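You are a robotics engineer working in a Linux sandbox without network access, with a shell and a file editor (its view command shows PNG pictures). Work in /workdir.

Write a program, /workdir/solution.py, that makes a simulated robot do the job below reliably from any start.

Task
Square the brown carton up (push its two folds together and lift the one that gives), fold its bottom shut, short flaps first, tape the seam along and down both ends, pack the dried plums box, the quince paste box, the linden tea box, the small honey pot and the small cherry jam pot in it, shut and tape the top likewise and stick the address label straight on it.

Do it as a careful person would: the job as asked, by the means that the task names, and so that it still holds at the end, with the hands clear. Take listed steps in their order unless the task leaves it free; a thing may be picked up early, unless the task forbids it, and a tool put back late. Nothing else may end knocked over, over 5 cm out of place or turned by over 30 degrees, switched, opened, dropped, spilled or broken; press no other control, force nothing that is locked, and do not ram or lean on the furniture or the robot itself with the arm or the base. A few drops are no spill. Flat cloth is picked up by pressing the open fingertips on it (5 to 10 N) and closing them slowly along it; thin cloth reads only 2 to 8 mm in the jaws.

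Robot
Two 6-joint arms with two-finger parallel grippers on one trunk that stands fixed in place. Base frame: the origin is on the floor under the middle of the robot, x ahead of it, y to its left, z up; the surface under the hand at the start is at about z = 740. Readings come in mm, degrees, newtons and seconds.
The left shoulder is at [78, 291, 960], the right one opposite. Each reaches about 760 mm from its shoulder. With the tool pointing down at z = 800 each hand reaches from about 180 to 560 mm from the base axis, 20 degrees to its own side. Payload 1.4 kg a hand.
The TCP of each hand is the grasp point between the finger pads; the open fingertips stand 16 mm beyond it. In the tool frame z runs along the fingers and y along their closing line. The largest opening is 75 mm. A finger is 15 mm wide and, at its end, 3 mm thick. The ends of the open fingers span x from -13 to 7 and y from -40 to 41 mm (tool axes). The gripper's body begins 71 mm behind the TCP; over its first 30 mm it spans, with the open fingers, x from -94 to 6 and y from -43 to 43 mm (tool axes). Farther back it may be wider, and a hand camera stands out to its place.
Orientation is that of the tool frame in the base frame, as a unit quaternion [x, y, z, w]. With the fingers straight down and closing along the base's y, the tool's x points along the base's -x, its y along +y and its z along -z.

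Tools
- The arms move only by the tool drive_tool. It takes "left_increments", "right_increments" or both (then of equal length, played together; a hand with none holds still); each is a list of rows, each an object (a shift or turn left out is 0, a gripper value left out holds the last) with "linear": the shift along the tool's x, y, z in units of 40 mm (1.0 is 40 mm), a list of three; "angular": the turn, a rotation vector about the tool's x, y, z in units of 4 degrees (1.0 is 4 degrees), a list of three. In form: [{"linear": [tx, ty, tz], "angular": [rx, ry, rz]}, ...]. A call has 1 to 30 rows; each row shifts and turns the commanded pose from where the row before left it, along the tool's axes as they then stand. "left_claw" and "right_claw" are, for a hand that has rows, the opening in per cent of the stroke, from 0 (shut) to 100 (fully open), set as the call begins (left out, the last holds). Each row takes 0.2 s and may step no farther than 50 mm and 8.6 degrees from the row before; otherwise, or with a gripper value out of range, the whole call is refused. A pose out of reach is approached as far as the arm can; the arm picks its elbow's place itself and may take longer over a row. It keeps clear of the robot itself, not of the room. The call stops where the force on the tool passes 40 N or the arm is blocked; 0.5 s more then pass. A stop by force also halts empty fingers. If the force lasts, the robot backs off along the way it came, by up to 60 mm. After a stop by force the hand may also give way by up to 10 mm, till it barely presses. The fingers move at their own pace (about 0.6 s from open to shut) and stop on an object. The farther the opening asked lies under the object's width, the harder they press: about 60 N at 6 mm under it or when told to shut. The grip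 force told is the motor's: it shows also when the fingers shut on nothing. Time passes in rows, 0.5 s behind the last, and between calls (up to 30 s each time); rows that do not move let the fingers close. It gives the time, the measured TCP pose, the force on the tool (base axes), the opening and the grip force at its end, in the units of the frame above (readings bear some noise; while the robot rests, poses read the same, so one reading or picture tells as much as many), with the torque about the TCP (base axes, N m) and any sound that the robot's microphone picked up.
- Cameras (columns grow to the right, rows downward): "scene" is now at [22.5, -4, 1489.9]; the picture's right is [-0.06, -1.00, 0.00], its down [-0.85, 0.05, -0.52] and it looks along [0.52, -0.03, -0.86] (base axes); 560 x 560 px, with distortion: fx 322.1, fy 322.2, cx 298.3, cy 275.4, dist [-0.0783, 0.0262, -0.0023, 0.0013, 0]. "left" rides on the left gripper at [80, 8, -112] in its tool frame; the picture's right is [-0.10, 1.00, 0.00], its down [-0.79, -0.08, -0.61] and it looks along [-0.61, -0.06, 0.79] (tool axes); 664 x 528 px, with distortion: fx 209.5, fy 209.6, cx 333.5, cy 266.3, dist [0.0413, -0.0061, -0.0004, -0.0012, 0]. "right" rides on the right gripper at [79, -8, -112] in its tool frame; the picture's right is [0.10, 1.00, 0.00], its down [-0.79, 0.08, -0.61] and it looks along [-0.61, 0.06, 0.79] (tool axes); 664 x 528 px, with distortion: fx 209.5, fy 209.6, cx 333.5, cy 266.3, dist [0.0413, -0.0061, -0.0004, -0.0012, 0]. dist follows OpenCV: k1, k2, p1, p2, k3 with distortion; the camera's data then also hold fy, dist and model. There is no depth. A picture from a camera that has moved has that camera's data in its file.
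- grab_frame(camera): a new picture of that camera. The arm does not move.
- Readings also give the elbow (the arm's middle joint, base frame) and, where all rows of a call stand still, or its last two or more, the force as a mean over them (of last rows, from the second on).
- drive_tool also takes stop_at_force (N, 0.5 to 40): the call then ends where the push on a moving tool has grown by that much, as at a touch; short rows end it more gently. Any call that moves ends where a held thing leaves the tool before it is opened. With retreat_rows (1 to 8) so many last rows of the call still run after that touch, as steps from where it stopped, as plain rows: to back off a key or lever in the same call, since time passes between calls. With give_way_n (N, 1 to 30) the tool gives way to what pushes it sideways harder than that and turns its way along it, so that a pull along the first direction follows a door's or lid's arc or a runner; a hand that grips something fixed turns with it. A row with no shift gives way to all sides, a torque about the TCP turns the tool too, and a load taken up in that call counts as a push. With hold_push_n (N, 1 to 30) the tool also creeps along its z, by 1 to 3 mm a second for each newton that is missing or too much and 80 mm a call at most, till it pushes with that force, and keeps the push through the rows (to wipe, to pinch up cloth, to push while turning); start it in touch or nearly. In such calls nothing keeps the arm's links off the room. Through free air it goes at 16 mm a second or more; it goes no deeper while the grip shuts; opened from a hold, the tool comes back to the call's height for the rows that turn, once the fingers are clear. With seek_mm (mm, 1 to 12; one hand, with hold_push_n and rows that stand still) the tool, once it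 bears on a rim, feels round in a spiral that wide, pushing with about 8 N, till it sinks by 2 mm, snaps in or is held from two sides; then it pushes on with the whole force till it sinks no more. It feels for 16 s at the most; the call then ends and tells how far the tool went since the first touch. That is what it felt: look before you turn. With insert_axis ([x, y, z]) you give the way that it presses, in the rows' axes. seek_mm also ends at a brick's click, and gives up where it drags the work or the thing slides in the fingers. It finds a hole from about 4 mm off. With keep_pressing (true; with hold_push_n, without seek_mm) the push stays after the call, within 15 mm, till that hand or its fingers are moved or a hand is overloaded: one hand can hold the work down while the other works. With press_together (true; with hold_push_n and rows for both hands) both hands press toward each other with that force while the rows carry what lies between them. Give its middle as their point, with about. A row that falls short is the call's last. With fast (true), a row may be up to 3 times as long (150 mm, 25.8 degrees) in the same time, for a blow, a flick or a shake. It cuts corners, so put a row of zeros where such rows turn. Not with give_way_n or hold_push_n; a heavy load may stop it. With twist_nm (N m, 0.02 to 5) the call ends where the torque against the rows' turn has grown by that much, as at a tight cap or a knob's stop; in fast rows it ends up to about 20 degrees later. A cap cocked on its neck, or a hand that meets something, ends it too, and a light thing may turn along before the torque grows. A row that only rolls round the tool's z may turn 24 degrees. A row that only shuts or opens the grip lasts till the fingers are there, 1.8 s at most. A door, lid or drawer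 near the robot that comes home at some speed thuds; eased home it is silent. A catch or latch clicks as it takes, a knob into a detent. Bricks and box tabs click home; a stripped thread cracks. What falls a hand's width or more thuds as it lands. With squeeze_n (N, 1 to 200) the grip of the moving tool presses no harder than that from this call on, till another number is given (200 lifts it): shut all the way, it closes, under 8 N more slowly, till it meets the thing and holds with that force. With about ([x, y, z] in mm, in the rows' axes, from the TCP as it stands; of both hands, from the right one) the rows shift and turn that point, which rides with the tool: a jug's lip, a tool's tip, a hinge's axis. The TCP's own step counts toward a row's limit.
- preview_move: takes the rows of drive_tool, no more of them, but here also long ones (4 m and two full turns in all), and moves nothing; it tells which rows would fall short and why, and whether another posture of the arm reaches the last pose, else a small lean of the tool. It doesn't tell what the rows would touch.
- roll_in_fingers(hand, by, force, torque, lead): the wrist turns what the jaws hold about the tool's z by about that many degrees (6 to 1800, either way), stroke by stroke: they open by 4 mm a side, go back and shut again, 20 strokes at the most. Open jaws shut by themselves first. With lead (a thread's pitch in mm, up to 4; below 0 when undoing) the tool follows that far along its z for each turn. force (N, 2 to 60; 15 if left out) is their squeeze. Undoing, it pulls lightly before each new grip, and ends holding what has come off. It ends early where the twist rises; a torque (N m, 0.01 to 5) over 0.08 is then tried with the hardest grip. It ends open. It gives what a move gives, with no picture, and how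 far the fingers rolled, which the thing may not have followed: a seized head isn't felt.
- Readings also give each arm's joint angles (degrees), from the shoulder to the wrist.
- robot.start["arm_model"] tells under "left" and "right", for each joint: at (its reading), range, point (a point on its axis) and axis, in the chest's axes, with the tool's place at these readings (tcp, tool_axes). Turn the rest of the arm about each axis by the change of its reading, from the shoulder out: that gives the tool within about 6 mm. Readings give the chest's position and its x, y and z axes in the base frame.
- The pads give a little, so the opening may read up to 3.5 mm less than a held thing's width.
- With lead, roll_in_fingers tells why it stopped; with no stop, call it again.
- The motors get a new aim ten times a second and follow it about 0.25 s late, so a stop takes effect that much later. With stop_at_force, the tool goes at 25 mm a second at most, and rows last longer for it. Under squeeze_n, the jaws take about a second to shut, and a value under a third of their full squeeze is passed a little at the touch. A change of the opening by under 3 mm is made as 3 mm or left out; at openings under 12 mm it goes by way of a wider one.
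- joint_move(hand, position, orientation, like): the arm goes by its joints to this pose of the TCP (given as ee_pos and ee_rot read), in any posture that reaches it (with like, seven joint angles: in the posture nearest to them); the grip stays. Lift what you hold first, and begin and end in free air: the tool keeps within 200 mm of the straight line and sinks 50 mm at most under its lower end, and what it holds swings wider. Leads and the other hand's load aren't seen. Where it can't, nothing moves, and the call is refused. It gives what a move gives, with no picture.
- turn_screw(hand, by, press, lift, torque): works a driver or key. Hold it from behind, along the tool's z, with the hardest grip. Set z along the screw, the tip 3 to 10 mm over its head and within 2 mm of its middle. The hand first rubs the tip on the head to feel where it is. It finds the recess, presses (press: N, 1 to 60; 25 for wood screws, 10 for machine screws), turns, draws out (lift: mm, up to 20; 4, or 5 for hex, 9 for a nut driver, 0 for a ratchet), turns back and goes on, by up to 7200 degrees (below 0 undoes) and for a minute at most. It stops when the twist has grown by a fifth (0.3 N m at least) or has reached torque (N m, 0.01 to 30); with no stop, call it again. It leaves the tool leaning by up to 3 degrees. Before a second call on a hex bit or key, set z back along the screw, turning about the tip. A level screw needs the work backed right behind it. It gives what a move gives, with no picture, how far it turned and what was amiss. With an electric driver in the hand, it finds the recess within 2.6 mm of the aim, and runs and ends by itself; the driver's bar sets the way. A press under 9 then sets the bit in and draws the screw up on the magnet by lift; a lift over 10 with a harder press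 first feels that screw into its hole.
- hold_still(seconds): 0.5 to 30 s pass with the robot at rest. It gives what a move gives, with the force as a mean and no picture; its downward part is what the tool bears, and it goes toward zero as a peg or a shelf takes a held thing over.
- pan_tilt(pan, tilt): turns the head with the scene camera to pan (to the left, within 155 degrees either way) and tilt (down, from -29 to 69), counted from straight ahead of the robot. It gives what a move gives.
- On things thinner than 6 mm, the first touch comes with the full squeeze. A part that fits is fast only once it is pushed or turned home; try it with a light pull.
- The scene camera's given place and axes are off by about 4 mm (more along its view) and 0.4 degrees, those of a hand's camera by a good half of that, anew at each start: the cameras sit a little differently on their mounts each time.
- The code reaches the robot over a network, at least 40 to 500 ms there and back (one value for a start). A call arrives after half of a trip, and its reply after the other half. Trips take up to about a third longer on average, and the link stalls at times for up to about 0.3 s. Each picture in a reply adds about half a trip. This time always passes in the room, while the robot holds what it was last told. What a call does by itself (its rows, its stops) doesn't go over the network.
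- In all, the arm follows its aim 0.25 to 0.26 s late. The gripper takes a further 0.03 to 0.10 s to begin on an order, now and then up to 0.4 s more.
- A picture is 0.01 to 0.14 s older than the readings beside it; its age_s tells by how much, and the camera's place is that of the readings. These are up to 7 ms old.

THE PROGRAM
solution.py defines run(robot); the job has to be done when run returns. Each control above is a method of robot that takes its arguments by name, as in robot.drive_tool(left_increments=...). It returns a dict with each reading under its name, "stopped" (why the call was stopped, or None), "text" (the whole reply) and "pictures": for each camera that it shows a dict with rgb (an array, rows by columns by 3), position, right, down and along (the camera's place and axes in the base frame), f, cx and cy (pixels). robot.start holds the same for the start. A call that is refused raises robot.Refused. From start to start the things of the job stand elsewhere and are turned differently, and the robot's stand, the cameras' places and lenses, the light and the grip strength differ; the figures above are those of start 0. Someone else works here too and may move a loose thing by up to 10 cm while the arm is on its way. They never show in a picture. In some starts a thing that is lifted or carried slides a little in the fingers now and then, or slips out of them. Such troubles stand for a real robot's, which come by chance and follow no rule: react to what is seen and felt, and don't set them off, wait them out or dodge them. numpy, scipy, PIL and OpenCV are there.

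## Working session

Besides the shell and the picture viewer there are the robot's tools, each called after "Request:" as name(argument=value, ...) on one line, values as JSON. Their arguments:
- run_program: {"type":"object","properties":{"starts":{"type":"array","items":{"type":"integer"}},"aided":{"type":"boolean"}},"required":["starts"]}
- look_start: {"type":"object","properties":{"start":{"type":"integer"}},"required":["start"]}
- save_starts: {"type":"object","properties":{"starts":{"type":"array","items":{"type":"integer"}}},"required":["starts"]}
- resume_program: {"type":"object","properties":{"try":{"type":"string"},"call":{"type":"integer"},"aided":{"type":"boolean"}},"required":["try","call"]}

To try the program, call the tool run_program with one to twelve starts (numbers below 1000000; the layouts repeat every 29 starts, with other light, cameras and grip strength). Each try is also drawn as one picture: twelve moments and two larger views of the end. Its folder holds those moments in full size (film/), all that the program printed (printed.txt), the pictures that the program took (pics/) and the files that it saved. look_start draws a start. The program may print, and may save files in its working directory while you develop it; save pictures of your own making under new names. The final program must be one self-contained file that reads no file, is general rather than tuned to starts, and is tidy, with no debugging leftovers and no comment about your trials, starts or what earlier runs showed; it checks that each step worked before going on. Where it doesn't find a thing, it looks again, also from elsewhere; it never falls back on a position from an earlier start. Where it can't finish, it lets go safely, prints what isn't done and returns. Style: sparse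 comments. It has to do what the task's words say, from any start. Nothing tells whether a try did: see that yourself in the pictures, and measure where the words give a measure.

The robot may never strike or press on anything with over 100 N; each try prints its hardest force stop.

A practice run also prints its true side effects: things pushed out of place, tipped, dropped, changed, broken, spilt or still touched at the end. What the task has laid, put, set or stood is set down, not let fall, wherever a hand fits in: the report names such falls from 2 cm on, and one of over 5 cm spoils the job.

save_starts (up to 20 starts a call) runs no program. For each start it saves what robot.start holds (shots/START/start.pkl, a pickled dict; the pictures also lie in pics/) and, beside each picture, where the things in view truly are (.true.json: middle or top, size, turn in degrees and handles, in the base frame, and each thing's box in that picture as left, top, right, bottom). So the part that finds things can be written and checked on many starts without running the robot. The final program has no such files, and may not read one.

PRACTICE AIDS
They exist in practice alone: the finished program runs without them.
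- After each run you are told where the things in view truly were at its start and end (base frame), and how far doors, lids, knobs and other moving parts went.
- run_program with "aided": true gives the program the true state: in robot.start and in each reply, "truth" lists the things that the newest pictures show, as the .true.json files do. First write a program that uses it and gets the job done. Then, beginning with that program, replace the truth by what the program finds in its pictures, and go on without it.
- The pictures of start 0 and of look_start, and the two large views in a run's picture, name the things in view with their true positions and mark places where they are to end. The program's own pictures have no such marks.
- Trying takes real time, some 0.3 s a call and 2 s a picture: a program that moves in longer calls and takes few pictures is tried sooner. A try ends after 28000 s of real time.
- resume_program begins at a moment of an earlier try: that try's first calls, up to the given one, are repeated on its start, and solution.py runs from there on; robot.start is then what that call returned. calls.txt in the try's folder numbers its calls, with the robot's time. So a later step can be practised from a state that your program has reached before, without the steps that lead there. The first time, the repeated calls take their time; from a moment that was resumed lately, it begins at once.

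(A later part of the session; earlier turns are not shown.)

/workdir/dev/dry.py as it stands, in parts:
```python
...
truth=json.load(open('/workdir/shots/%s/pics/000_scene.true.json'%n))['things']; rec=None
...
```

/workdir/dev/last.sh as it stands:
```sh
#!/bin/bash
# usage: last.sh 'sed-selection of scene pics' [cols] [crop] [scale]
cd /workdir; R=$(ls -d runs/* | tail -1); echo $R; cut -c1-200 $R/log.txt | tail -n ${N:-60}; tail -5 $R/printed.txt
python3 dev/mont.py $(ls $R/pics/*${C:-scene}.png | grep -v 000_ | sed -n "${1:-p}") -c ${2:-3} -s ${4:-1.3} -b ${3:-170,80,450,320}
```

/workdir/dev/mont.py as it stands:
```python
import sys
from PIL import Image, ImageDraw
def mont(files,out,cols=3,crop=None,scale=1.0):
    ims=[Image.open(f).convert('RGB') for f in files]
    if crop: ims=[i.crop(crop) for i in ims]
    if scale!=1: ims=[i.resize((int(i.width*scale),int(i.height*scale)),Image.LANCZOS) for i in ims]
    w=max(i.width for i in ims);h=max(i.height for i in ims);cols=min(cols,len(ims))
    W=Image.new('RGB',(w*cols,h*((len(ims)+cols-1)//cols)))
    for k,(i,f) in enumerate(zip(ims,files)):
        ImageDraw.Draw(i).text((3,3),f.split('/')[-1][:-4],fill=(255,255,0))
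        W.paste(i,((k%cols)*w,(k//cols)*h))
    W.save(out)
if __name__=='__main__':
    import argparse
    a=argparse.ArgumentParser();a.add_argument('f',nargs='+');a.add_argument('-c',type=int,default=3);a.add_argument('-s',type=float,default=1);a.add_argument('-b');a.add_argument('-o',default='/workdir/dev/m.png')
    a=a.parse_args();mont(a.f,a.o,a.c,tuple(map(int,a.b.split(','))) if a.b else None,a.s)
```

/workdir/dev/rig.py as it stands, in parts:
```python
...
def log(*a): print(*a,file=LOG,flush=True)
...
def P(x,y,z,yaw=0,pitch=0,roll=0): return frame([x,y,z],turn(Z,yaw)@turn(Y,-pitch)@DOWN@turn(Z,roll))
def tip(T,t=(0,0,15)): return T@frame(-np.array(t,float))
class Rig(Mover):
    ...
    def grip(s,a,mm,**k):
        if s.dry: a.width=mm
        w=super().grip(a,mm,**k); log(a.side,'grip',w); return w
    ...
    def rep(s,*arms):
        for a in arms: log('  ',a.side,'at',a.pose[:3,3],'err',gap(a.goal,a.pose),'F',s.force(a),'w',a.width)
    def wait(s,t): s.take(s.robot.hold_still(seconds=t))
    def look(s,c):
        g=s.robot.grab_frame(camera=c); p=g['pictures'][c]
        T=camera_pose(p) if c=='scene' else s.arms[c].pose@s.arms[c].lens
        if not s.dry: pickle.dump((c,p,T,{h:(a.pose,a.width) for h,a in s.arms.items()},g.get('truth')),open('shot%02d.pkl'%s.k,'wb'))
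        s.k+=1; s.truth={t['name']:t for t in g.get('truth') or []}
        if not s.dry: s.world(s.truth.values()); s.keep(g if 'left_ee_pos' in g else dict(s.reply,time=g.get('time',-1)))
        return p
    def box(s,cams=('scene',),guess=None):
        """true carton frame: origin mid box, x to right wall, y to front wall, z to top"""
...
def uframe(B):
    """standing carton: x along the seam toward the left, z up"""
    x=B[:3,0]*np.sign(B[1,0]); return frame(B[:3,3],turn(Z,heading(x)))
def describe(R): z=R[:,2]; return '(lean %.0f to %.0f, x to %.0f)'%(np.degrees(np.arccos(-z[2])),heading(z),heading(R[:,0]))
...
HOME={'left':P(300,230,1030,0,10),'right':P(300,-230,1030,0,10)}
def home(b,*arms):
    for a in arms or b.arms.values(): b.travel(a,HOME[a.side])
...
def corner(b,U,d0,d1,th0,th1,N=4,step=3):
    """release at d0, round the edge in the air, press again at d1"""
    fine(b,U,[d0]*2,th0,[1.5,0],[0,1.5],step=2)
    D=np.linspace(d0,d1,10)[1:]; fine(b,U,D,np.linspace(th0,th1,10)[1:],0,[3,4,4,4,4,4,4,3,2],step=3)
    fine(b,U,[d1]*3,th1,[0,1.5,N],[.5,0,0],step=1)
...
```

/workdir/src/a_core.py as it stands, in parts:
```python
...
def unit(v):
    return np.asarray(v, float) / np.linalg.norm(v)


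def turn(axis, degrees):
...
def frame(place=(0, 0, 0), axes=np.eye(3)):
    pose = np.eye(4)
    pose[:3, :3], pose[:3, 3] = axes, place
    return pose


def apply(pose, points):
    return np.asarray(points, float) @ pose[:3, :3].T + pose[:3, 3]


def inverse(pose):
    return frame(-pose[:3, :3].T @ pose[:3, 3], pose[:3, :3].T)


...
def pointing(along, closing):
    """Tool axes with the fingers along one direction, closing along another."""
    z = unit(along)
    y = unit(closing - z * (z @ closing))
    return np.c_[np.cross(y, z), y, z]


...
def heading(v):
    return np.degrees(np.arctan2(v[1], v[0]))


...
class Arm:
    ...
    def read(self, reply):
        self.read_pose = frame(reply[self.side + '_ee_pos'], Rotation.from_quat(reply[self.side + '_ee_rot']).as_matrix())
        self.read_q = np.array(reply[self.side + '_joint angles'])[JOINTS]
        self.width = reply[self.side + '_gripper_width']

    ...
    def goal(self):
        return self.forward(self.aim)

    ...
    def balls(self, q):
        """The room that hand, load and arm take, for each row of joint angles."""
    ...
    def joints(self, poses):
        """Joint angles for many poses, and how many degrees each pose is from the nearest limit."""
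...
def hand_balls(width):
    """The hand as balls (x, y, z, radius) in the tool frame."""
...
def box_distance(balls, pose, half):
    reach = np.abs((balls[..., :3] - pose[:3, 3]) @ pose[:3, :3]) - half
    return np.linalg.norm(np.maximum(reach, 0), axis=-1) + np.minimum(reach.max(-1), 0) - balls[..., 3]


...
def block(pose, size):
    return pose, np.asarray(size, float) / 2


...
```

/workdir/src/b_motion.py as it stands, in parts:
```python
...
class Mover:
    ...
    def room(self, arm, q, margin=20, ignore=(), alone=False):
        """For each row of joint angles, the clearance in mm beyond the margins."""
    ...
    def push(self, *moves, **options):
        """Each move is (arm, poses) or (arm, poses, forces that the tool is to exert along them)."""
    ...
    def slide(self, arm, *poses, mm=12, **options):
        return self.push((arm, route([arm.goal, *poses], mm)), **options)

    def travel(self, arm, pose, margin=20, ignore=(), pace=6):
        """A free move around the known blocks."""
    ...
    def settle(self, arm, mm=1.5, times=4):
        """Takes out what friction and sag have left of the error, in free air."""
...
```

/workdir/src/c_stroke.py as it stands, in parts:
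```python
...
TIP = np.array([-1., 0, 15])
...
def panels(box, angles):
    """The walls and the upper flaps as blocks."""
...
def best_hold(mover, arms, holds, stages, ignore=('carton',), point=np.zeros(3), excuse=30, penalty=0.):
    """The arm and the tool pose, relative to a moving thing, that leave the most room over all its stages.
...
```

```bash
cd /workdir; cat > dev/vsearch.py <<'EOF'
from tsearch import *
import time
WV=62
def vhold(corner,psi,skew,flip,dip,w=WV):
    """tool poses in the carton's upright-axes frame; corner=(sx,sy)"""
    c=np.array([113.5*corner[0],78.3*corner[1],0]); n=unit([-corner[0],-corner[1],0]); out=[]
    for p,s,f,d in zip(*np.broadcast_arrays(psi,skew,flip,dip)):
        z=turn(Z,p)@n; A=pointing(z,np.cross(Z,z))@turn(Z,s); y=A[:,1]
        mid=c+np.array([-corner[0]*abs(y[0]),-corner[1]*abs(y[1]),0])*w/2
        A=A@turn(Y,d)@turn(Z,f); out.append(frame(mid,A)@frame([1,0,-14]))
    return np.array(out)
def path(U,corner,spin,goal,top=935,z1=792):
    d=unit([113.5*corner[0],78.3*corner[1],0])
    def at(t,k):
        M=frame([*(U[:2,3]+t*(np.array(goal[:2])-U[:2,3])),0],turn(Z,t*goal[2])@U[:3,:3]@turn(d,spin*t))
        M[2,3]=[U[2,3],top,z1][k]; return M
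    return at
def vscore(arm,at,corner):
    arm.width=WV
    G=np.array(list(itertools.product((-24,-12,0,12,24),(-30,-20,-10,0,10,20,30),(0,180),(0,10,20,30),(0,10,20,30))),float)
    keys=[(0,0,25),(0,0,0)]+[(t,1,0) for t in np.linspace(0,1,7)]+[(1,2,0),(1,2,25)]
    Q=[];S=np.full(len(G),22.)
    T=np.array([at(t,k)@vhold(corner,G[:,0],G[:,1],G[:,2],G[:,3]*(1-t)-G[:,4]*t)@frame([0,0,-o]) for t,k,o in keys])
    q,r=arm.joints(T); S=np.minimum(S,r.min(0)*1.5)-99*(np.abs(np.diff(q,axis=0)).max((0,2))>70)
    good=np.flatnonzero(S>-3)
    if not len(good): return S.max(),G[S.argmax()]
    away=np.linalg.norm(hand_balls(WV)[:,[0,2]]-[0,15],axis=1)<16; ex=np.r_[np.zeros(LINK_BALLS),away*99.]
    for row,(t,k,o) in zip(q[:,good],keys):
        bl=arm.balls(row); S[good]=np.min([S[good],b.room(arm,row,0,alone=True)+5,(box_distance(bl,at(t,k)@frame([0,0,-37]),np.array([113.5,78.3,89]))+ex).min(-1)+10],0)
    return S.max(),G[S.argmax()]
if __name__=='__main__':
    U=frame([468,-112,866],turn(Z,139))
    for spin in(180,-180):
        for goal in((430,0,-10),(470,0,-14),(470,-40,0),(430,-30,10)):
            at=path(U,(1,-1),spin,goal); print(spin,goal,vscore(b.left,at,(1,-1)),vscore(b.right,at,(-1,1)))
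EOF
cd dev && time python3 vsearch.py
```

```text
180 (430, 0, -10) (np.float64(8.89783497827284), array([24.,  0.,  0., 10., 30.])) (np.float64(-4.068985538669601), array([-12., -20.,   0.,  20.,  30.]))
180 (470, 0, -14) (np.float64(8.904735899045363), array([12.,  0.,  0., 10., 30.])) (np.float64(-3.4354932919176235), array([-12., -20.,   0.,  20.,  30.]))
180 (470, -40, 0) (np.float64(8.902615543159982), array([24.,  0.,  0., 10., 30.])) (np.float64(-55.227854362430655), array([-12., -30.,   0.,  10.,  30.]))
180 (430, -30, 10) (np.float64(-2.224924446645069), array([24., 10.,  0., 10., 30.])) (np.float64(-64.44719540006753), array([-12., -30.,   0.,  10.,  30.]))
-180 (430, 0, -10) (np.float64(13.121317709754464), array([-24.,   0., 180.,  20.,  30.])) (np.float64(-56.2178429049197), array([ 24., -30., 180.,  30.,  10.]))
-180 (470, 0, -14) (np.float64(13.140291831600848), array([-24.,   0., 180.,  20.,  30.])) (np.float64(-56.2178429049197), array([ 24., -30., 180.,  30.,   0.]))
-180 (470, -40, 0) (np.float64(13.080332253548548), array([-24.,   0., 180.,  20.,  30.])) (np.float64(-69.69417801719882), array([ 24.,   0., 180.,  30.,  10.]))
-180 (430, -30, 10) (np.float64(13.038037170073508), array([-24.,   0., 180.,  20.,  30.])) (np.float64(-82.51749902150155), array([ 24., -10., 180.,  30.,  20.]))
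real	0m19.588s
user	0m19.290s
sys	0m0.158s
```

```bash
cd /workdir/dev && cat > vs2.py <<'EOF'
from vsearch import *
for x,y,h in((468,-112,130),(440,-20,139),(440,0,125),(410,0,125),(470,0,125),(440,0,110)):
    U=frame([x,y,866],turn(Z,h))
    for spin in(180,-180):
        at=path(U,(1,-1),spin,(430,0,125-h)); l,r=vscore(b.left,at,(1,-1)),vscore(b.right,at,(-1,1)); print(x,y,h,spin,'%.0f %.0f'%(l[0],r[0]),l[1],r[1])
EOF
time python3 vs2.py
```

```text
468 -112 130 180 9 2 [24.  0.  0. 10. 30.] [-12. -10.   0.  10.  30.]
468 -112 130 -180 8 -23 [  0.   0. 180.  30.  30.] [ 24. -30. 180.  30.  10.]
440 -20 139 180 9 2 [24.  0.  0. 10. 30.] [-12. -10.   0.  10.  30.]
440 -20 139 -180 9 -15 [-24.   0. 180.  30.  30.] [ 24. -30. 180.  30.  10.]
440 0 125 180 9 9 [24.  0.  0. 10. 30.] [ 0.  0.  0. 10. 30.]
440 0 125 -180 8 7 [  0.   0. 180.  20.  30.] [ 24.   0. 180.  30.  30.]
410 0 125 180 9 9 [24.  0.  0. 10. 30.] [ 0.  0.  0. 10. 30.]
410 0 125 -180 8 13 [  0.   0. 180.  20.  30.] [ 24.   0. 180.  30.  30.]
470 0 125 180 9 9 [24.  0.  0. 10. 30.] [ 0.  0.  0. 10. 30.]
470 0 125 -180 8 3 [  0.   0. 180.  20.  30.] [ 24. -30. 180.  20.  20.]
440 0 110 180 9 9 [24.  0.  0. 20. 30.] [ 0.  0.  0. 10. 30.]
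440 0 110 -180 4 13 [  0.  30. 180.  30.  20.] [ 24.   0. 180.  20.  30.]
real	0m29.394s
user	0m29.128s
sys	0m0.099s
```

```bash
cd /workdir && cat >> dev/rig.py <<'EOF'
def vhold(corner,psi,skew,flip,dip,w):
    c=np.array([113.5*corner[0],78.3*corner[1],0]); n=unit([-corner[0],-corner[1],0]); out=[]
    for p,s,f,d in zip(*np.broadcast_arrays(np.atleast_1d(psi),skew,flip,dip)):
        z=turn(Z,p)@n; A=pointing(z,np.cross(Z,z))@turn(Z,s); y=A[:,1]
        mid=c+np.array([-corner[0]*abs(y[0]),-corner[1]*abs(y[1]),0])*w/2
        A=A@turn(Y,d)@turn(Z,f); out.append(frame(mid,A)@frame([1,0,-14]))
    return np.array(out)
def turn_over(b,U,goal,spin=180,N=7,w=62,top=938,dz=0):
    d=unit([113.5,-78.3,0]); zs=[U[2,3],top,792.5]; corner={b.left:(1,-1),b.right:(-1,1)}; pick={}
    def at(t,z):
        M=frame([*(U[:2,3]+t*(np.array(goal[:2])-U[:2,3])),z],turn(Z,t*goal[2])@U[:3,:3]@turn(d,spin*t)); return M
    G=np.array(list(itertools.product((-20,-10,0,10,20),(-20,-10,0,10,20),(0,180),(0,10,20),(10,20,30))),float)
    pose=lambda a,G,t,z,o:at(t,z)@frame([0,0,dz])@vhold(corner[a],G[:,0],G[:,1],G[:,2],G[:,3]*(1-t)-G[:,4]*t,w)@frame([0,0,-o])
    keys=[(0,zs[0],45),(0,zs[0],0)]+[(t,top,0) for t in np.linspace(0,1,7)]+[(1,zs[2],0),(1,zs[2],45)]
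    for a in corner:
        b.grip(a,w); q,r=a.joints(np.array([pose(a,G,*k) for k in keys])); S=np.minimum(22,r.min(0)*1.5)-99*(np.abs(np.diff(q,axis=0)).max((0,2))>70)
        good=np.flatnonzero(S>0); ex=np.r_[np.zeros(LINK_BALLS),99.*(np.linalg.norm(hand_balls(w)[:,[0,2]]-[0,15],axis=1)<24)]
        for row,(t,z,o) in zip(q[:,good],keys):
            bl=a.balls(row); S[good]=np.min([S[good],b.room(a,row,0,['carton'],alone=True)+5,(box_distance(bl,at(t,z)@frame([0,0,-37]),np.array([113.5,78.3,89]))+ex).min(-1)+12],0)
        k=(S-np.abs(G[:,:2]).sum(1)*.15-G[:,3:].sum(1)*.03).argmax(); pick[a]=G[k:k+1]; (print if b.dry else log)(a.side,S[k],G[k])
    def go(t,z,o,n,**k):
        A=np.array(np.broadcast_arrays(np.atleast_1d(t),z,o,n)).T; F=np.array([at(r[0],0)[:3,:3]@d*r[3] for r in A])
        return b.push(*[(a,[pose(a,pick[a],*r[:3])[0] for r in A],-F*SIGN[a.side]) for a in corner],**k)
    for a in corner: b.travel(a,pose(a,pick[a],0,zs[0],45)[0],margin=5); b.settle(a)
    B=b.mem['B']
    def chk(t,z): B2=b.box(); log('    off',gap(at(t,z)@inverse(U)@B,B2)); b.rep(*corner)
    go(0,zs[0],np.linspace(38,0,7),0); go(0,zs[0],0,np.linspace(0,N,5)[1:]); chk(0,zs[0])
    go(0,np.linspace(zs[0],top,9)[1:],0,N); chk(0,top)
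    for t0 in(0,1/3,2/3): go(t0+np.linspace(0,1/3,11)[1:],top,0,N); chk(t0+1/3,top)
    go(1,np.linspace(top,zs[2]-2,16)[1:],0,N); chk(1,zs[2])
    go(1,zs[2],0,np.linspace(N,0,5)[1:]); go(1,zs[2],np.linspace(5,45,6),0)
    if b.dry: b.mem['B']=at(1,zs[2])@inverse(U)@B
    return b.box()
EOF
cat > solution.py <<'EOF'
import sys; sys.path.insert(0,'/workdir/dev')
from rig import *
def run(robot):
    b=Rig(robot); L,R=b.left,b.right
    turn_over(b,uframe(b.box()),(420,0,0)); home(b); b.box(); b.wait(.5)
EOF
python3 dev/dry.py 058 405
```

```text
left 9.389140186310328 [20.  0.  0. 10. 30.]
right 9.390949145680906 [ 0.  0.  0. 20. 30.]
dry ok
```

Request:
resume_program(try="058_start12", call=405, aided=true)

```text
start 12: the program ran to its end; ended at 690 s after 44 calls; force stops 0; side effects: none; picture: runs/066_start12/film.png
truly, at the start (base frame, mm): brown carton middle [440.0, 25.0, 742.0], turned -90.0 degrees; dried plums box middle [327.0, 244.0, 758.0], turned 77.0 degrees; brown carton inside top [395.0, 25.0, 818.0], turned -90.0 degrees; quince paste box middle [357.0, 420.0, 754.0], turned -6.0 degrees; linden tea box middle [530.0, 435.0, 760.0], turned -176.0 degrees; small honey pot middle [483.0, -488.0, 761.0], turned 83.0 degrees; small cherry jam pot middle [563.0, -473.0, 761.0], turned 130.0 degrees; address label middle [550.0, 240.0, 815.0], turned -90.0 degrees; red tape gun middle [456.0, -341.0, 769.0], turned 2.0 degrees; brown carton left bottom flap middle [355.0, 60.0, 748.0], turned to 0.0 degrees (shut 90.0, open 0.0); brown carton front bottom flap middle [351.0, 25.0, 742.0], turned to 0.0 degrees (shut 90.0, open 0.0); brown carton left wall middle [440.0, 60.0, 748.0], turned to 2.0 degrees (shut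 90.0, open 0.0); brown carton right bottom flap middle [355.0, -160.0, 744.0], turned to -0.0 degrees (shut 90.0, open 0.0); brown carton left top flap middle [525.0, 60.0, 748.0], turned to 0.0 degrees (shut 90.0, open 0.0); brown carton back bottom flap middle [351.0, -125.0, 751.0], turned to 0.0 degrees (shut 90.0, open 0.0); label feeder middle [576.0, 240.0, 777.0], turned -90.0 degrees
truly, at the end (base frame, mm): brown carton middle [488.0, -41.0, 792.0], turned -123.0 degrees; dried plums box middle [327.0, 244.0, 758.0], turned 77.0 degrees; quince paste box middle [357.0, 420.0, 754.0], turned -6.0 degrees; linden tea box middle [530.0, 435.0, 760.0], turned -176.0 degrees; small honey pot middle [483.0, -488.0, 761.0], turned 83.0 degrees; small cherry jam pot middle [563.0, -473.0, 761.0], turned 130.0 degrees; address label middle [556.0, 243.0, 815.0], turned -90.0 degrees; brown carton right top flap middle [363.0, -94.0, 877.0], turned to -0.0 degrees (shut 90.0, open 0.0); brown carton back top flap middle [359.0, 41.0, 881.0], turned to 1.0 degrees (shut 90.0, open 0.0); brown carton left top flap middle [483.0, 94.0, 877.0], turned to 1.2 degrees (shut 90.0, open 0.0); brown carton right wall middle [363.0, -94.0, 792.0], turned to 89.7 degrees (shut 90.0, open 0.0); brown carton front top flap middle [489.0, -41.0, 881.0], turned to -0.9 degrees (shut 90.0, open 0.0); brown carton back wall middle [359.0, 42.0, 792.0], turned to 90.3 degrees (shut 90.0, open 0.0); brown carton left wall middle [484.0, 95.0, 792.0], turned to 89.7 degrees (shut 90.0, open 0.0); brown carton right bottom flap middle [384.0, -61.0, 746.0], turned to 89.9 degrees (shut 90.0, open 0.0); brown carton back bottom flap middle [391.0, 21.0, 742.0], turned to 90.2 degrees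 (shut 90.0, open 0.0)
truly, parts that move: brown carton left bottom flap turns from 90 (shut) to 0 (open) degrees: 0 at the start, 0 to 89.9 on the way, 89.9 at the end; brown carton front bottom flap turns from 90 (shut) to 0 (open) degrees: 0 at the start, 0 to 90.2 on the way, 90.1 at the end; brown carton left wall turns from 90 (shut) to 0 (open) degrees: 2 at the start, 2 to 89.8 on the way, 89.7 at the end; brown carton right bottom flap turns from 90 (shut) to 0 (open) degrees: -0 at the start, -0 to 89.9 on the way, 89.9 at the end; brown carton left top flap turns from 90 (shut) to 0 (open) degrees: 0 at the start, 0 to 1.2 on the way, 1.2 at the end; brown carton back bottom flap turns from 90 (shut) to 0 (open) degrees: 0 at the start, 0 to 90.3 on the way, 90.2 at the end; brown carton back wall turns from 90 (shut) to 0 (open) degrees: 90.2 at the start, 90.2 to 90.3 on the way, 90.3 at the end; brown carton right wall turns from 90 (shut) to 0 (open) degrees: 89.8 at the start, 89.7 to 89.8 on the way, 89.7 at the end
```

```bash
cd /workdir && bash dev/last.sh p 5 170,60,450,330 .9
```

```text
runs/066_start12
resumed /workdir/runs/064_start12/state.pkl
#0 t=622 BOX a=89.8 [448.7   6.1 866.1] x [ 64. -77.   0.] z [  -0.   -0. -100.] res 0.5 bb=90 fb=90 lb=90 rb=90
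left grip 62.6
left 9.389127422125512 [20.  0.  0. 10. 30.]
right grip 61.8
right 9.39095381984282 [ 0.  0.  0. 20. 30.]
#1 t=645 BOX a=89.8 [451.8   5.  866.1] x [ 65. -76.  -0.] z [  -0.    0. -100.] res 0.4 bb=90 fb=90 lb=90 rb=90
    off [ 3.1 -1.2 -0.   0.1  0.   1. ]
   left at [417.3 126.8 866.7] err [-2.2 -2.1 -0.8 -0.1  0.3 -0.2] F [ 1.3 -7.3 -0.7] w 62.6
   right at [ 465.4 -112.7  873.6] err [ 2.4  1.1  3.5  0.4 -1.3  0.1] F [-0.7  8.  -1.9] w 62.3
   TEXT stopped in row 5 (right hand): the held thing left the tool; the commanded pose is now the measured one
#2 t=648 BOX a=89.8 [448.5   5.3 898.6] x [ 66. -75.  -2.] z [  -3.    0. -100.] res 0.6 bb=90 fb=90 lb=90 rb=90
    off [ -0.2  -0.9 -39.4   0.2   1.6   1.6]
   left at [413.9 127.3 899.6] err [-0.3 -0.1  0.1  0.  -0.  -0. ] F [0. 0. 0.] w 62.6
   right at [ 464.1 -114.1  905.5] err [-0.5  0.7 -0.2  0.  -0.   0. ] F [0. 0. 0.] w 62.1
#3 t=652 BOX a=89.8 [436.3   3.4 938.4] x [ 36. -77. -54.] z [-87.  -5. -50.] res 0.6 bb=90 fb=90 lb=90 rb=90
    off [-2.8 -0.7  0.4  3.1  0.4  0.1]
   left at [414.4 124.  954.4] err [-2.9 -3.4  1.7 -0.4 -0.6 -1. ] F [ 0.3 -3.7 -1.9] w 62.6
   right at [ 453.2 -114.   933.1] err [ 1.5  2.6 -2.2 -0.2 -1.5  0.7] F [-0.1  4.5  1.8] w 62.1
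#4 t=656 BOX a=89.8 [428.    2.5 935.5] x [-25. -81. -53.] z [-86.  -7.  51.] res 0.6 fb=90 lb=90 rb=90
    off [-1.6  0.4 -2.5  3.1  1.  -2.4]
   left at [423.2 124.5 955. ] err [ 0.2 -1.5 -1.  -0.  -0.3 -0.1] F [-0.6 -5.1 -0.8] w 62.9
   right at [ 432.8 -116.   929. ] err [-2.7  2.6 -8.3 -0.2  0.5  0.7] F [0.3 4.4 0.9] w 62.1
#5 t=661 BOX a=89.7 [420.4   1.2 941.5] x [-55. -84.  -1.] z [  1.  -2. 100.] res 0.7 fb=90 lb=90 rb=90
    off [ 0.4  1.2  3.5  0.9  0.3 -3.8]
   left at [429.3 123.6 948.9] err [ 2.9 -0.1  3.   0.2 -0.8  0.2] F [-0.6 -7.4 -0.6] w 62.9
   right at [ 423.3 -116.8  945.2] err [-4.1  1.9 -0.6 -0.3  0.2  1.3] F [ 1.   7.5 -0.8] w 62.3
#6 t=666 BOX a=89.7 [423.2   1.5 794.9] x [-55. -83.  -1.] z [  1.  -2. 100.] res 0.6 bb=90 fb=90 lb=90 rb=90
    off [ 3.2  1.5  2.4  1.   0.6 -4.1]
   left at [430.8 123.8 803.3] err [ 4.3  0.1  5.   0.6 -0.7  0.2] F [ 0.8 -8.1 -0.7] w 62.9
   right at [ 425.6 -116.3  799.9] err [-1.9  2.5  1.6 -0.7  0.4  0.9] F [ 1.1  7.2 -0.9] w 62.3
   TEXT the left forearm leant on something, up to 4 N
   TEXT stopped in row 3 (right hand): the held thing left the tool; the commanded pose is now the measured one
#7 t=671 BOX a=89.7 [423.7   0.7 792.3] x [-54. -84.  -0.] z [ -0.   0. 100.] res 0.8 fb=90 lb=90 rb=90
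#8 t=688 BOX a=89.7 [423.7   0.8 792.2] x [-54. -84.   0.] z [  0.   0. 100.] res 0.7 bb=90 rb=90
```

View /workdir/dev/m.png

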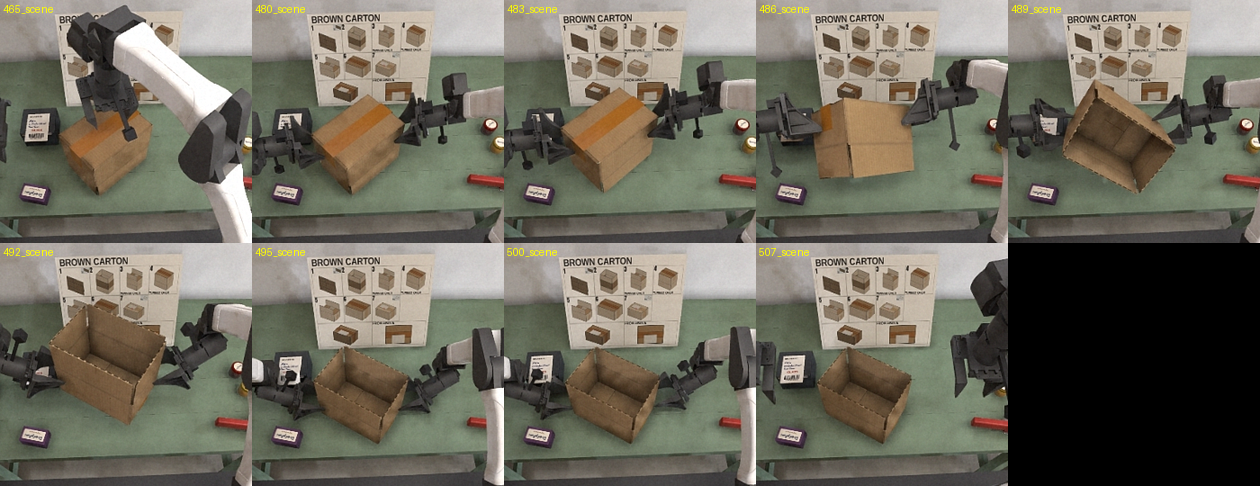

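```bash
cd /workdir; tail -3 runs/066_start12/calls.txt | cut -c1-100; python3 - <<'EOF'
import json,numpy as np
for n in range(29):
    T={}
    for c in('scene','left','right'):
        for t in json.load(open(f'shots/{n}/pics/000_{c}.true.json'))['things']: T[t['name']]=t
    o='%2d'%n
    for k,nm in(('C','brown carton inside'),('pl','dried plums box'),('qu','quince paste box'),('te','linden tea box'),('ho','small honey pot'),('ja','small cherry jam pot'),('gun','red tape gun'),('lab','address label')):
        t=T.get(nm)
        if t: p=t.get('centre') or t.get('top'); o+=' %s(%3d,%4d'%(k,p[0],p[1])+(',%4d)'%t['yaw'] if k not in('ho','ja') else ')')
        else: o+=' %s ?'%k
    print(o)
print({k:v for k,v in T['address label'].items()}); print(T.get('label feeder'))
EOF
```

```text
447 687.6 s joint_move
448 688.0 s grab_frame
449 689.5 s hold_still
 0 C(395,  25, -90) pl(410, 225, -85) qu(409, 451,-122) te(520, 415,   4) ho(363,-496) ja(503,-535) gun ? lab(550, 240, -90)
 1 C(486, 137,-123) pl(486, 342,  99) qu(699, 216,-153) te(537, 465, 151) ho(392,-477) ja(723,-375) gun(512,-224,  -5) lab(611, 343, -90)
 2 C(389,  69, -90) pl(402, 268, -91) qu(707, 418, 114) te(484, 496, 130) ho(420,-479) ja(565,-423) gun ? lab(555, 275, -73)
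 3 C(399,  70,-112) pl(316, 279, 106) qu(619, 395, -72) te(401, 542,  60) ho(635,-436) ja(338,-526) gun(444,-322,  -1) lab(464, 301, -65)
 4 C(320,  64, -60) pl(343, 301, -89) qu(321, 521,  31) te(479, 465,-162) ho(449,-499) ja(556,-445) gun ? lab(428, 308, -87)
 5 C(453,  49, -92) pl(448, 500,  -7) qu(471, 289,  47) te(710, 478,  44) ho(500,-443) ja(714, -96) gun(614,-301,  -2) lab(587, 280, -95)
 6 C(419,  16, -97) pl(415, 216, 133) qu(590, 430,  40) te(691, 184, 124) ho(400,-522) ja(490,-545) gun(520,-357,  13) lab(524, 295,-102)
 7 C(307,  73, -97) pl(375, 251,  65) qu(270, 281, 139) te(383, 431, -27) ho(368,-474) ja(499,-382) gun(439,-263,   0) lab(504, 270, -93)
 8 C(506, 129,-117) pl(476, 333, 145) qu(468, 520,-143) te(659, 579,  60) ho(516,-415) ja(607,-409) gun ? lab(614, 339, -82)
 9 C(389,  41, -89) pl(336, 253,-143) qu(405, 446, 116) te(638, 394, -62) ho(524,-448) ja(409,-434) gun(482,-301,   4) lab(537, 247, -76)
10 C(392, -56, -72) pl(318, 258, 110) qu(392, 409, 172) te(596,  84,-118) ho(398,-514) ja(587,-544) gun(427,-371,  -5) lab(432, 249, -59)
11 C(409, -43,   5) pl(468, 407, 172) qu(368, 446,-112) te(331, 278,-173) ho(305,-484) ja(598,-526) gun(467,-266,  13) lab(526, 226, -83)
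12 C(395,  25, -90) pl(327, 244,  77) qu(357, 420,  -6) te(530, 435,-176) ho(483,-488) ja(563,-473) gun(456,-341,   2) lab(550, 240, -90)
13 C(310,  71,  -6) pl(590, 415,  67) qu(294, 310, -41) te(307, 414, 170) ho(464,-412) ja(349,-470) gun(354,-221,   6) lab(427, 347,-117)
14 C(422,  79, -87) pl(504, 277,  36) qu(523, 457,  22) te(657, 101, -60) ho(433,-446) ja(647,-485) gun(491,-248,   2) lab(611, 290, -86)
15 C(430, 146, -77) pl(389, 380,-169) qu(501, 403, -19) te(629, 479, -46) ho(547,-460) ja(535,-361) gun(484,-238,   0) lab(614, 323, -78)
16 C(455,  62, -78) pl(553, 241,   5) qu(471, 438,  37) te(673, 446,  89) ho(508,-472) ja(726,-435) gun ? lab(673, 290,-109)
17 C(316,  53, -75) pl(602,  45, -69) qu(385, 268, 144) te(486, 449,  15) ho(451,-452) ja(351,-517) gun(451,-272,  15) lab(539, 254, -99)
18 C(386,  53, -80) pl(628,  38, -55) qu(426, 465,-122) te(344, 299, -22) ho(377,-461) ja(670,-117) gun(455,-268,  -3) lab(492, 284, -52)
19 C(411,  24,-103) pl(419, 219,-165) qu(356, 320, 167) te(579, 419,  75) ho(421,-495) ja(539,-537) gun(495,-351,   0) lab(573, 237, -59)
20 C(552,  24,-169) pl(330, 182, -84) qu(322, 408, 123) te(468, 495,  -5) ho(321,-427) ja(548,-443) gun(455,-291,   2) lab(550, 290, -90)
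21 C(364,  66, -58) pl(392, 307, 111) qu(647, 463,-134) te(386, 567,  12) ho(322,-353) ja(447,-396) gun(469,-224,  -6) lab(500, 323, -89)
22 C(380,  94, -79) pl(616, 484,  60) qu(346, 516,-166) te(338, 283,  22) ho(594,-412) ja(484,-415) gun(430,-245,   0) lab(499, 321, -79)
23 C(416,   8, -84) pl(345, 222, -66) qu(352, 384, -79) te(681, 377, -51) ho(398,-563) ja(637,-111) gun(438,-329,   1) lab(546, 217, -76)
24 C(435, 124,-106) pl(403, 308,  21) qu(406, 393, 169) te(544, 433, -66) ho(565,-479) ja(581,-386) gun(533,-229,   8) lab(661, 363,-105)
25 C(298,  36, -68) pl(586,  13,  73) qu(332, 406, 154) te(407, 266, 138) ho(283,-414) ja(428,-501) gun(424,-285,  -2) lab(554, 299, -92)
26 C(439, 103,-118) pl(327, 310, -40) qu(367, 570, 109) te(441, 300, 151) ho(633, -50) ja(458,-464) gun(500,-253, -16) lab(584, 372, -72)
27 C(390, -22, -87) pl(367, 317,  90) qu(365, 209, 147) te(406, 500, -19) ho(338,-480) ja(706,-431) gun(433,-343,   3) lab(526, 260,-122)
28 C(363,  40, -59) pl(410, 269,  41) qu(296, 293, 124) te(469, 417,-125) ho(368,-485) ja(573,-508) gun(412,-305,  -6) lab(537, 275, -85)
{'name': 'address label', 'centre': [537.0, 275.0, 815.0], 'size': [76.0, 114.0, 0.0], 'yaw': -85.0, 'tilt': 0, 'foot_top_z': [814.0, 816.0], 'box': [635, 351, 676, 377]}
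{'name': 'label feeder', 'centre': [563.0, 277.0, 777.0], 'size': [120.0, 118.0, 75.0], 'yaw': -85.0, 'tilt': 0, 'foot_top_z': [740.0, 815.0], 'box': [582, 321, 676, 382]}
```

```bash
cd /workdir/dev && cat > psearch.py <<'EOF'
from tsearch import *
U=frame([0,0,792.3]); P_=panels(U,{f:0 for f in SHORT_FLAPS+LONG_FLAPS})
hb=hand_balls(60)
for tipz in(772,782,790):
  for y in(0,33):
    o=''
    for x in(0,10,20,30,40,50,60):
        best=(-99,)
        for lam in range(-5,31,2):
            for sg in range(0,19,2):
                T=frame([x,y,tipz],turn(X,sg)@turn(Y,-lam)@DOWN@turn(Z,180))@frame(-TIP)
                bl=np.c_[apply(T,hb[:,:3]),hb[:,3]]; d=np.min([box_distance(bl,*p) for p in P_],0)
                best=max(best,(d.min().round(1),lam,sg))
        o+=' x=%d:%.0f(%d,%d)'%(x,*best)
    print(tipz,y,o)
for a in(b.left,):
    for r in(400,450,500,550,600,650,700):
        ok=[p for p in range(-30,85,2) if a.joints(P(60+r,300,765,0,p))[1]>2]; print(r,ok[:1],ok[-1:],end='; ')
EOF
python3 psearch.py
```

```text
772 0  x=0:9(3,10) x=10:9(7,4) x=20:4(9,10) x=30:-1(11,2) x=40:-3(15,0) x=50:-3(17,0) x=60:-3(-3,18)
772 33  x=0:8(3,18) x=10:4(7,14) x=20:2(9,14) x=30:-1(11,16) x=40:-4(15,8) x=50:-5(17,10) x=60:-3(-3,18)
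782 0  x=0:9(3,4) x=10:11(9,8) x=20:11(11,0) x=30:8(13,0) x=40:5(15,2) x=50:2(17,0) x=60:1(19,0)
782 33  x=0:9(3,18) x=10:9(7,18) x=20:4(9,16) x=30:2(13,14) x=40:1(15,14) x=50:-0(17,14) x=60:-2(19,12)
790 0  x=0:10(3,10) x=10:13(7,2) x=20:15(11,2) x=30:13(13,0) x=40:10(15,2) x=50:9(17,0) x=60:8(19,0)
790 33  x=0:10(3,18) x=10:9(7,18) x=20:7(11,18) x=30:6(13,18) x=40:5(15,18) x=50:3(17,18) x=60:1(3,12)
400 [-18] [68]; 450 [-8] [72]; 500 [4] [78]; 550 [16] [84]; 600 [28] [84]; 650 [40] [84]; 700 [54] [84]; 
```

```bash
cd /workdir && cat >> dev/rig.py <<'EOF'
SLOTS={'dried plums box':(-25,30,0,18),'linden tea box':(-25,-27,0,15),'quince paste box':(-32,24,36,8),'small honey pot':(28,30,0,0),'small cherry jam pot':(28,-27,0,0)}
def item(b,name):
    t=b.mem.setdefault('items',{}); 
    if not b.dry:
        for c in('scene','left','right'):
            b.look(c)
            if name in b.truth: t[name]=b.truth[name]; break
    t=t.get(name) or {x['name']:x for x in __import__('json').load(open('/workdir/shots/12/pics/000_scene.true.json'))['things']}.get(name) or dict(centre=[563,-473,761],yaw=0,size=[52,52,43])
    return frame(t['centre'],turn(Z,t['yaw'])),np.array(t['size'])
def pack(b,U,name,N=15):
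    a=b.left if 'box' in name else b.right; I,size=item(b,name); x,y,z,off=SLOTS[name]; out=turn(Z,180*(x<0)); h=size[2]
    grip=np.array([-off,0,h/2-14]); yaws=(0,180) if 'box' in name else range(0,360,15)
    cand=[(yaw,lam) for yaw in yaws for lam in range(0,26,4)]
    holds=np.array([frame(axes=turn(Z,yaw))@tip(frame(grip,turn(Y,-lam)@DOWN),TIP) for yaw,lam in cand])
    b.blocks.pop(name,None); b.grip(a,75)
    s,_,H=best_hold(b,[a],holds,[(I,0,[]),(I,50,[]),(frame([0,0,60])@I,0,[])],ignore=(),penalty=np.array([abs(l-10)*.3 for _,l in cand]))
    (print if b.dry else log)(name,size,'%.0f'%s,describe((I@H)[:3,:3])); T=I@H
    b.blocks[name]=[block(I,size)]; b.travel(a,T@frame([0,0,-50]),margin=10); b.settle(a); b.slide(a,T,mm=8); b.settle(a); w=b.grip(a,0,squeeze_n=N); b.wait(.5); log('w',a.width,b.reply[a.side+'_finger_force']); b.blocks.pop(name)
    if b.dry: a.width=size[1]
    a.load=np.array([[*apply(inverse(H),[k,0,0]),32] for k in(-18,0,18)]); b.slide(a,frame([0,0,60])@T)
    R=turn(X,10*np.sign(y))@out@turn(Y,-12)@DOWN
    at=lambda x,y,z:U@tip(frame([x,y,z],R),TIP); z0=-45.3+z+h-14+12
    b.travel(a,at(x*.4,y*.6,128+h),margin=10); b.settle(a); b.slide(a,at(x*.4,y*.6,z0+60),at(x,y,z0+15),at(x,y,z0),mm=8); b.settle(a,times=2); b.rep(a)
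    b.look('scene'); log('   held',apply(inverse(U),b.truth[name]['centre']) if name in b.truth else None)
    b.grip(a,size[1]+8,squeeze_n=200); a.load=np.zeros((0,4)); b.slide(a,at(x,y*.9,z0+15),at(x*.4,y*.5,z0+60),at(x*.4,y*.5,160))
    b.travel(a,HOME[a.side]); U2=U if b.dry else b.box()
    log('   in',*[(n.split()[1],apply(inverse(U),t['centre']),t.get('tilt')) for n,t in b.truth.items() if n in SLOTS and abs(t['centre'][1])<130])
    for n in SLOTS:
        if n in b.truth and abs(b.truth[n]['centre'][1])<130: b.blocks.pop(n,None)
EOF
cat > solution.py <<'EOF'
import sys; sys.path.insert(0,'/workdir/dev')
from rig import *
def run(robot):
    b=Rig(robot); L,R=b.left,b.right
    b.blocks['feeder']=[block(frame([582,243,777]),[120,120,75])]
    U=uframe(b.box())
    for n in SLOTS: pack(b,U,n); U=uframe(b.box()) if 0 else uframe(b.mem['B'])
    b.wait(.5)
EOF
python3 dev/dry.py 066 449
```

```text
dried plums box [85. 52. 36.] 20 (lean 8 to 77, x to -103)
TROUBLE the left hand cannot reach a pose [('solution.py', 7), ('rig.py', 336), ('b_motion.py', 110)]
row 0 of 1 q [ 40.9  62.1  13.8 112.3  76.7 -81.7] at [407.5   4.2 970.4]
```

```bash
cd /workdir/dev && cat > q2.py <<'EOF'
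from tsearch import *
a=b.left
for z in(790,850,900,955,1000):
    print(z,end=': ')
    for r in(300,350,400,450,500,550):
        ok=[p for p in range(-50,95,2) if a.joints(tip(P(60+r,300,z,0,p)))[1]>2]; ok2=[p for p in range(-50,95,2) if a.joints(tip(P(60+r,300,z,0,p,90)))[1]>2]; print(r,ok[:1]+ok[-1:],ok2[:1],end='; ')
    print()
EOF
python3 q2.py
```

```text
790: 300 [-32, 54] [-34]; 350 [-24, 64] [-28]; 400 [-14, 70] [-20]; 450 [-6, 74] [-12]; 500 [4, 78] [-4]; 550 [16, 84] [6]; 
850: 300 [-24, 60] [-26]; 350 [-16, 72] [-20]; 400 [-10, 76] [-14]; 450 [-2, 80] [-8]; 500 [8, 84] [0]; 550 [20, 88] [10]; 
900: 300 [-16, 66] [-18]; 350 [-10, 76] [-14]; 400 [-4, 84] [-8]; 450 [4, 86] [-2]; 500 [12, 90] [4]; 550 [22, 94] [14]; 
955: 300 [-6, 78] [-8]; 350 [-2, 84] [-4]; 400 [4, 92] [0]; 450 [10, 94] [4]; 500 [18, 94] [10]; 550 [28, 94] [18]; 
1000: 300 [4, 86] [2]; 350 [6, 94] [4]; 400 [12, 94] [6]; 450 [16, 94] [10]; 500 [24, 94] [16]; 550 [34, 94] [24]; 
```

```bash
cd /workdir && python3 - <<'EOF'
s=open('dev/rig.py').read()
s=s.replace("""d=unit([113.5,-78.3,0]); zs=[U[2,3],top,792.5]; corner={b.left:(1,-1),b.right:(-1,1)}; pick={}""",
"""k=1 if heading(U[:3,0])<90 else -1; d=unit([113.5,78.3*k,0]); top=top if spin else U[2,3]+4; zs=[U[2,3],top,792.5 if spin else U[2,3]]; corner={b.left:(1,k),b.right:(-1,-k)}; pick={}; sg=1 if spin else -1""")
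s=s.replace("G[:,3]*(1-t)-G[:,4]*t,w)","G[:,3]*(1-t)-sg*G[:,4]*t,w)").replace("(0,180),(0,10,20),(10,20,30))","(0,180),(0,10,20,30,40),(10,20,30,40))")
s=s.replace("""at(t,z)@frame([0,0,-37]),np""","""at(t,z)@frame([0,0,-37 if U[2,3]>830 else 37]),np""")
s=s.replace("""    b.travel(a,at(x*.4,y*.6,128+h),margin=10); b.settle(a); b.slide(a,at(x*.4,y*.6,z0+60)""","""    hi=lambda z:U@tip(frame([x*.6,y*.4,z],turn(Y,-7)@out@turn(Y,-20)@DOWN if 0 else turn(X,-6*np.sign(U[0,1])*-1)@out@turn(Y,-20)@DOWN),TIP)
    b.travel(a,hi(124+h),margin=8); b.settle(a); b.slide(a,at(x*.4,y*.6,z0+60)""")
s=s.replace("at(x*.4,y*.5,z0+60),at(x*.4,y*.5,160))","at(x*.4,y*.5,z0+60),hi(150))")
s=s.replace("I,size=item(b,name); x,y,z,off=SLOTS[name];","I,size=item(b,name); x,y,z,off=SLOTS[name]; y=y*np.sign(U[0,1]);")
open('dev/rig.py','w').write(s)
EOF
cat > solution.py <<'EOF'
import sys; sys.path.insert(0,'/workdir/dev')
from rig import *
def run(robot):
    b=Rig(robot); L,R=b.left,b.right
    b.blocks['feeder']=[block(frame([582,243,777]),[120,120,75])]
    U=uframe(turn_over(b,uframe(b.box()),(365,0,26),0,dz=20)); home(b)
    for n in SLOTS: pack(b,U,n); U=uframe(b.mem['B'])
    b.wait(.5)
EOF
python3 dev/dry.py 066 449
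```

```text
left 14.308106951496711 [-20.   0.   0.  30.  30.]
right 22.0 [-10. -10. 180.  30.  40.]
dried plums box [85. 52. 36.] 20 (lean 8 to -103, x to 77)
linden tea box [75. 50. 40.] 21 (lean 12 to 4, x to -176)
quince paste box [75. 48. 28.] 21 (lean 8 to -6, x to 174)
small honey pot [52. 52. 43.] 21 (lean 12 to -22, x to 158)
small cherry jam pot [52. 52. 43.] 20 (lean 16 to -20, x to 160)
WARN line 7 right small cherry jam pot 2
dry ok
```

Request:
resume_program(try="066_start12", call=449, aided=true)

```text
start 12: the program ran to its end; ended at 1029 s after 242 calls; force stops 0; side effects: none; picture: runs/067_start12/film.png
truly, at the start (base frame, mm): brown carton middle [440.0, 25.0, 742.0], turned -90.0 degrees; dried plums box middle [327.0, 244.0, 758.0], turned 77.0 degrees; brown carton inside top [395.0, 25.0, 818.0], turned -90.0 degrees; quince paste box middle [357.0, 420.0, 754.0], turned -6.0 degrees; linden tea box middle [530.0, 435.0, 760.0], turned -176.0 degrees; small honey pot middle [483.0, -488.0, 761.0], turned 83.0 degrees; small cherry jam pot middle [563.0, -473.0, 761.0], turned 130.0 degrees; address label middle [550.0, 240.0, 815.0], turned -90.0 degrees; red tape gun middle [456.0, -341.0, 769.0], turned 2.0 degrees; brown carton left bottom flap middle [355.0, 60.0, 748.0], turned to 0.0 degrees (shut 90.0, open 0.0); brown carton front bottom flap middle [351.0, 25.0, 742.0], turned to 0.0 degrees (shut 90.0, open 0.0); brown carton left wall middle [440.0, 60.0, 748.0], turned to 2.0 degrees (shut 90.0, open 0.0); brown carton right bottom flap middle [355.0, -160.0, 744.0], turned to -0.0 degrees (shut 90.0, open 0.0); brown carton left top flap middle [525.0, 60.0, 748.0], turned to 0.0 degrees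 (shut 90.0, open 0.0); brown carton back bottom flap middle [351.0, -125.0, 751.0], turned to 0.0 degrees (shut 90.0, open 0.0); label feeder middle [576.0, 240.0, 777.0], turned -90.0 degrees
truly, at the end (base frame, mm): brown carton middle [441.0, -16.0, 792.0], turned -103.0 degrees; dried plums box middle [390.0, -74.0, 765.0], turned 78.0 degrees; quince paste box middle [389.0, -16.0, 781.0], turned 138.0 degrees; linden tea box middle [319.0, -42.0, 767.0], turned 72.0 degrees; small honey pot middle [402.0, 31.0, 768.0], turned -171.0 degrees; small cherry jam pot middle [338.0, 26.0, 767.0], turned -130.0 degrees; address label middle [556.0, 243.0, 815.0], turned -90.0 degrees; brown carton right top flap middle [341.0, -110.0, 877.0], turned to -1.4 degrees (shut 90.0, open 0.0); brown carton left top flap middle [391.0, 110.0, 877.0], turned to -1.3 degrees (shut 90.0, open 0.0); brown carton back top flap middle [291.0, 17.0, 881.0], turned to 1.0 degrees (shut 90.0, open 0.0); brown carton right wall middle [340.0, -109.0, 792.0], turned to 89.5 degrees (shut 90.0, open 0.0); brown carton left wall middle [391.0, 109.0, 792.0], turned to 89.5 degrees (shut 90.0, open 0.0); brown carton front top flap middle [441.0, -17.0, 881.0], turned to -0.9 degrees (shut 90.0, open 0.0); brown carton back wall middle [291.0, 17.0, 792.0], turned to 90.5 degrees (shut 90.0, open 0.0); brown carton right bottom flap middle [349.0, -72.0, 745.0], turned to 89.7 degrees (shut 90.0, open 0.0); brown carton left bottom flap middle [382.0, 72.0, 745.0], turned to 89.7 degrees (shut 90.0, open 0.0)
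truly, parts that move: brown carton left bottom flap turns from 90 (shut) to 0 (open) degrees: 0 at the start, 0 to 89.9 on the way, 89.7 at the end; brown carton front bottom flap turns from 90 (shut) to 0 (open) degrees: 0 at the start, 0 to 90.2 on the way, 90 at the end; brown carton left wall turns from 90 (shut) to 0 (open) degrees: 2 at the start, 2 to 89.8 on the way, 89.5 at the end; brown carton right bottom flap turns from 90 (shut) to 0 (open) degrees: -0 at the start, -0 to 89.9 on the way, 89.7 at the end; brown carton left top flap turns from 90 (shut) to 0 (open) degrees: 0 at the start, -13.5 to 1.2 on the way, -1.3 at the end; brown carton back bottom flap turns from 90 (shut) to 0 (open) degrees: 0 at the start, 0 to 90.3 on the way, 90 at the end; brown carton back wall turns from 90 (shut) to 0 (open) degrees: 90.2 at the start, 90.2 to 90.5 on the way, 90.5 at the end; brown carton right wall turns from 90 (shut) to 0 (open) degrees: 89.8 at the start, 89.5 to 89.8 on the way, 89.5 at the end
```

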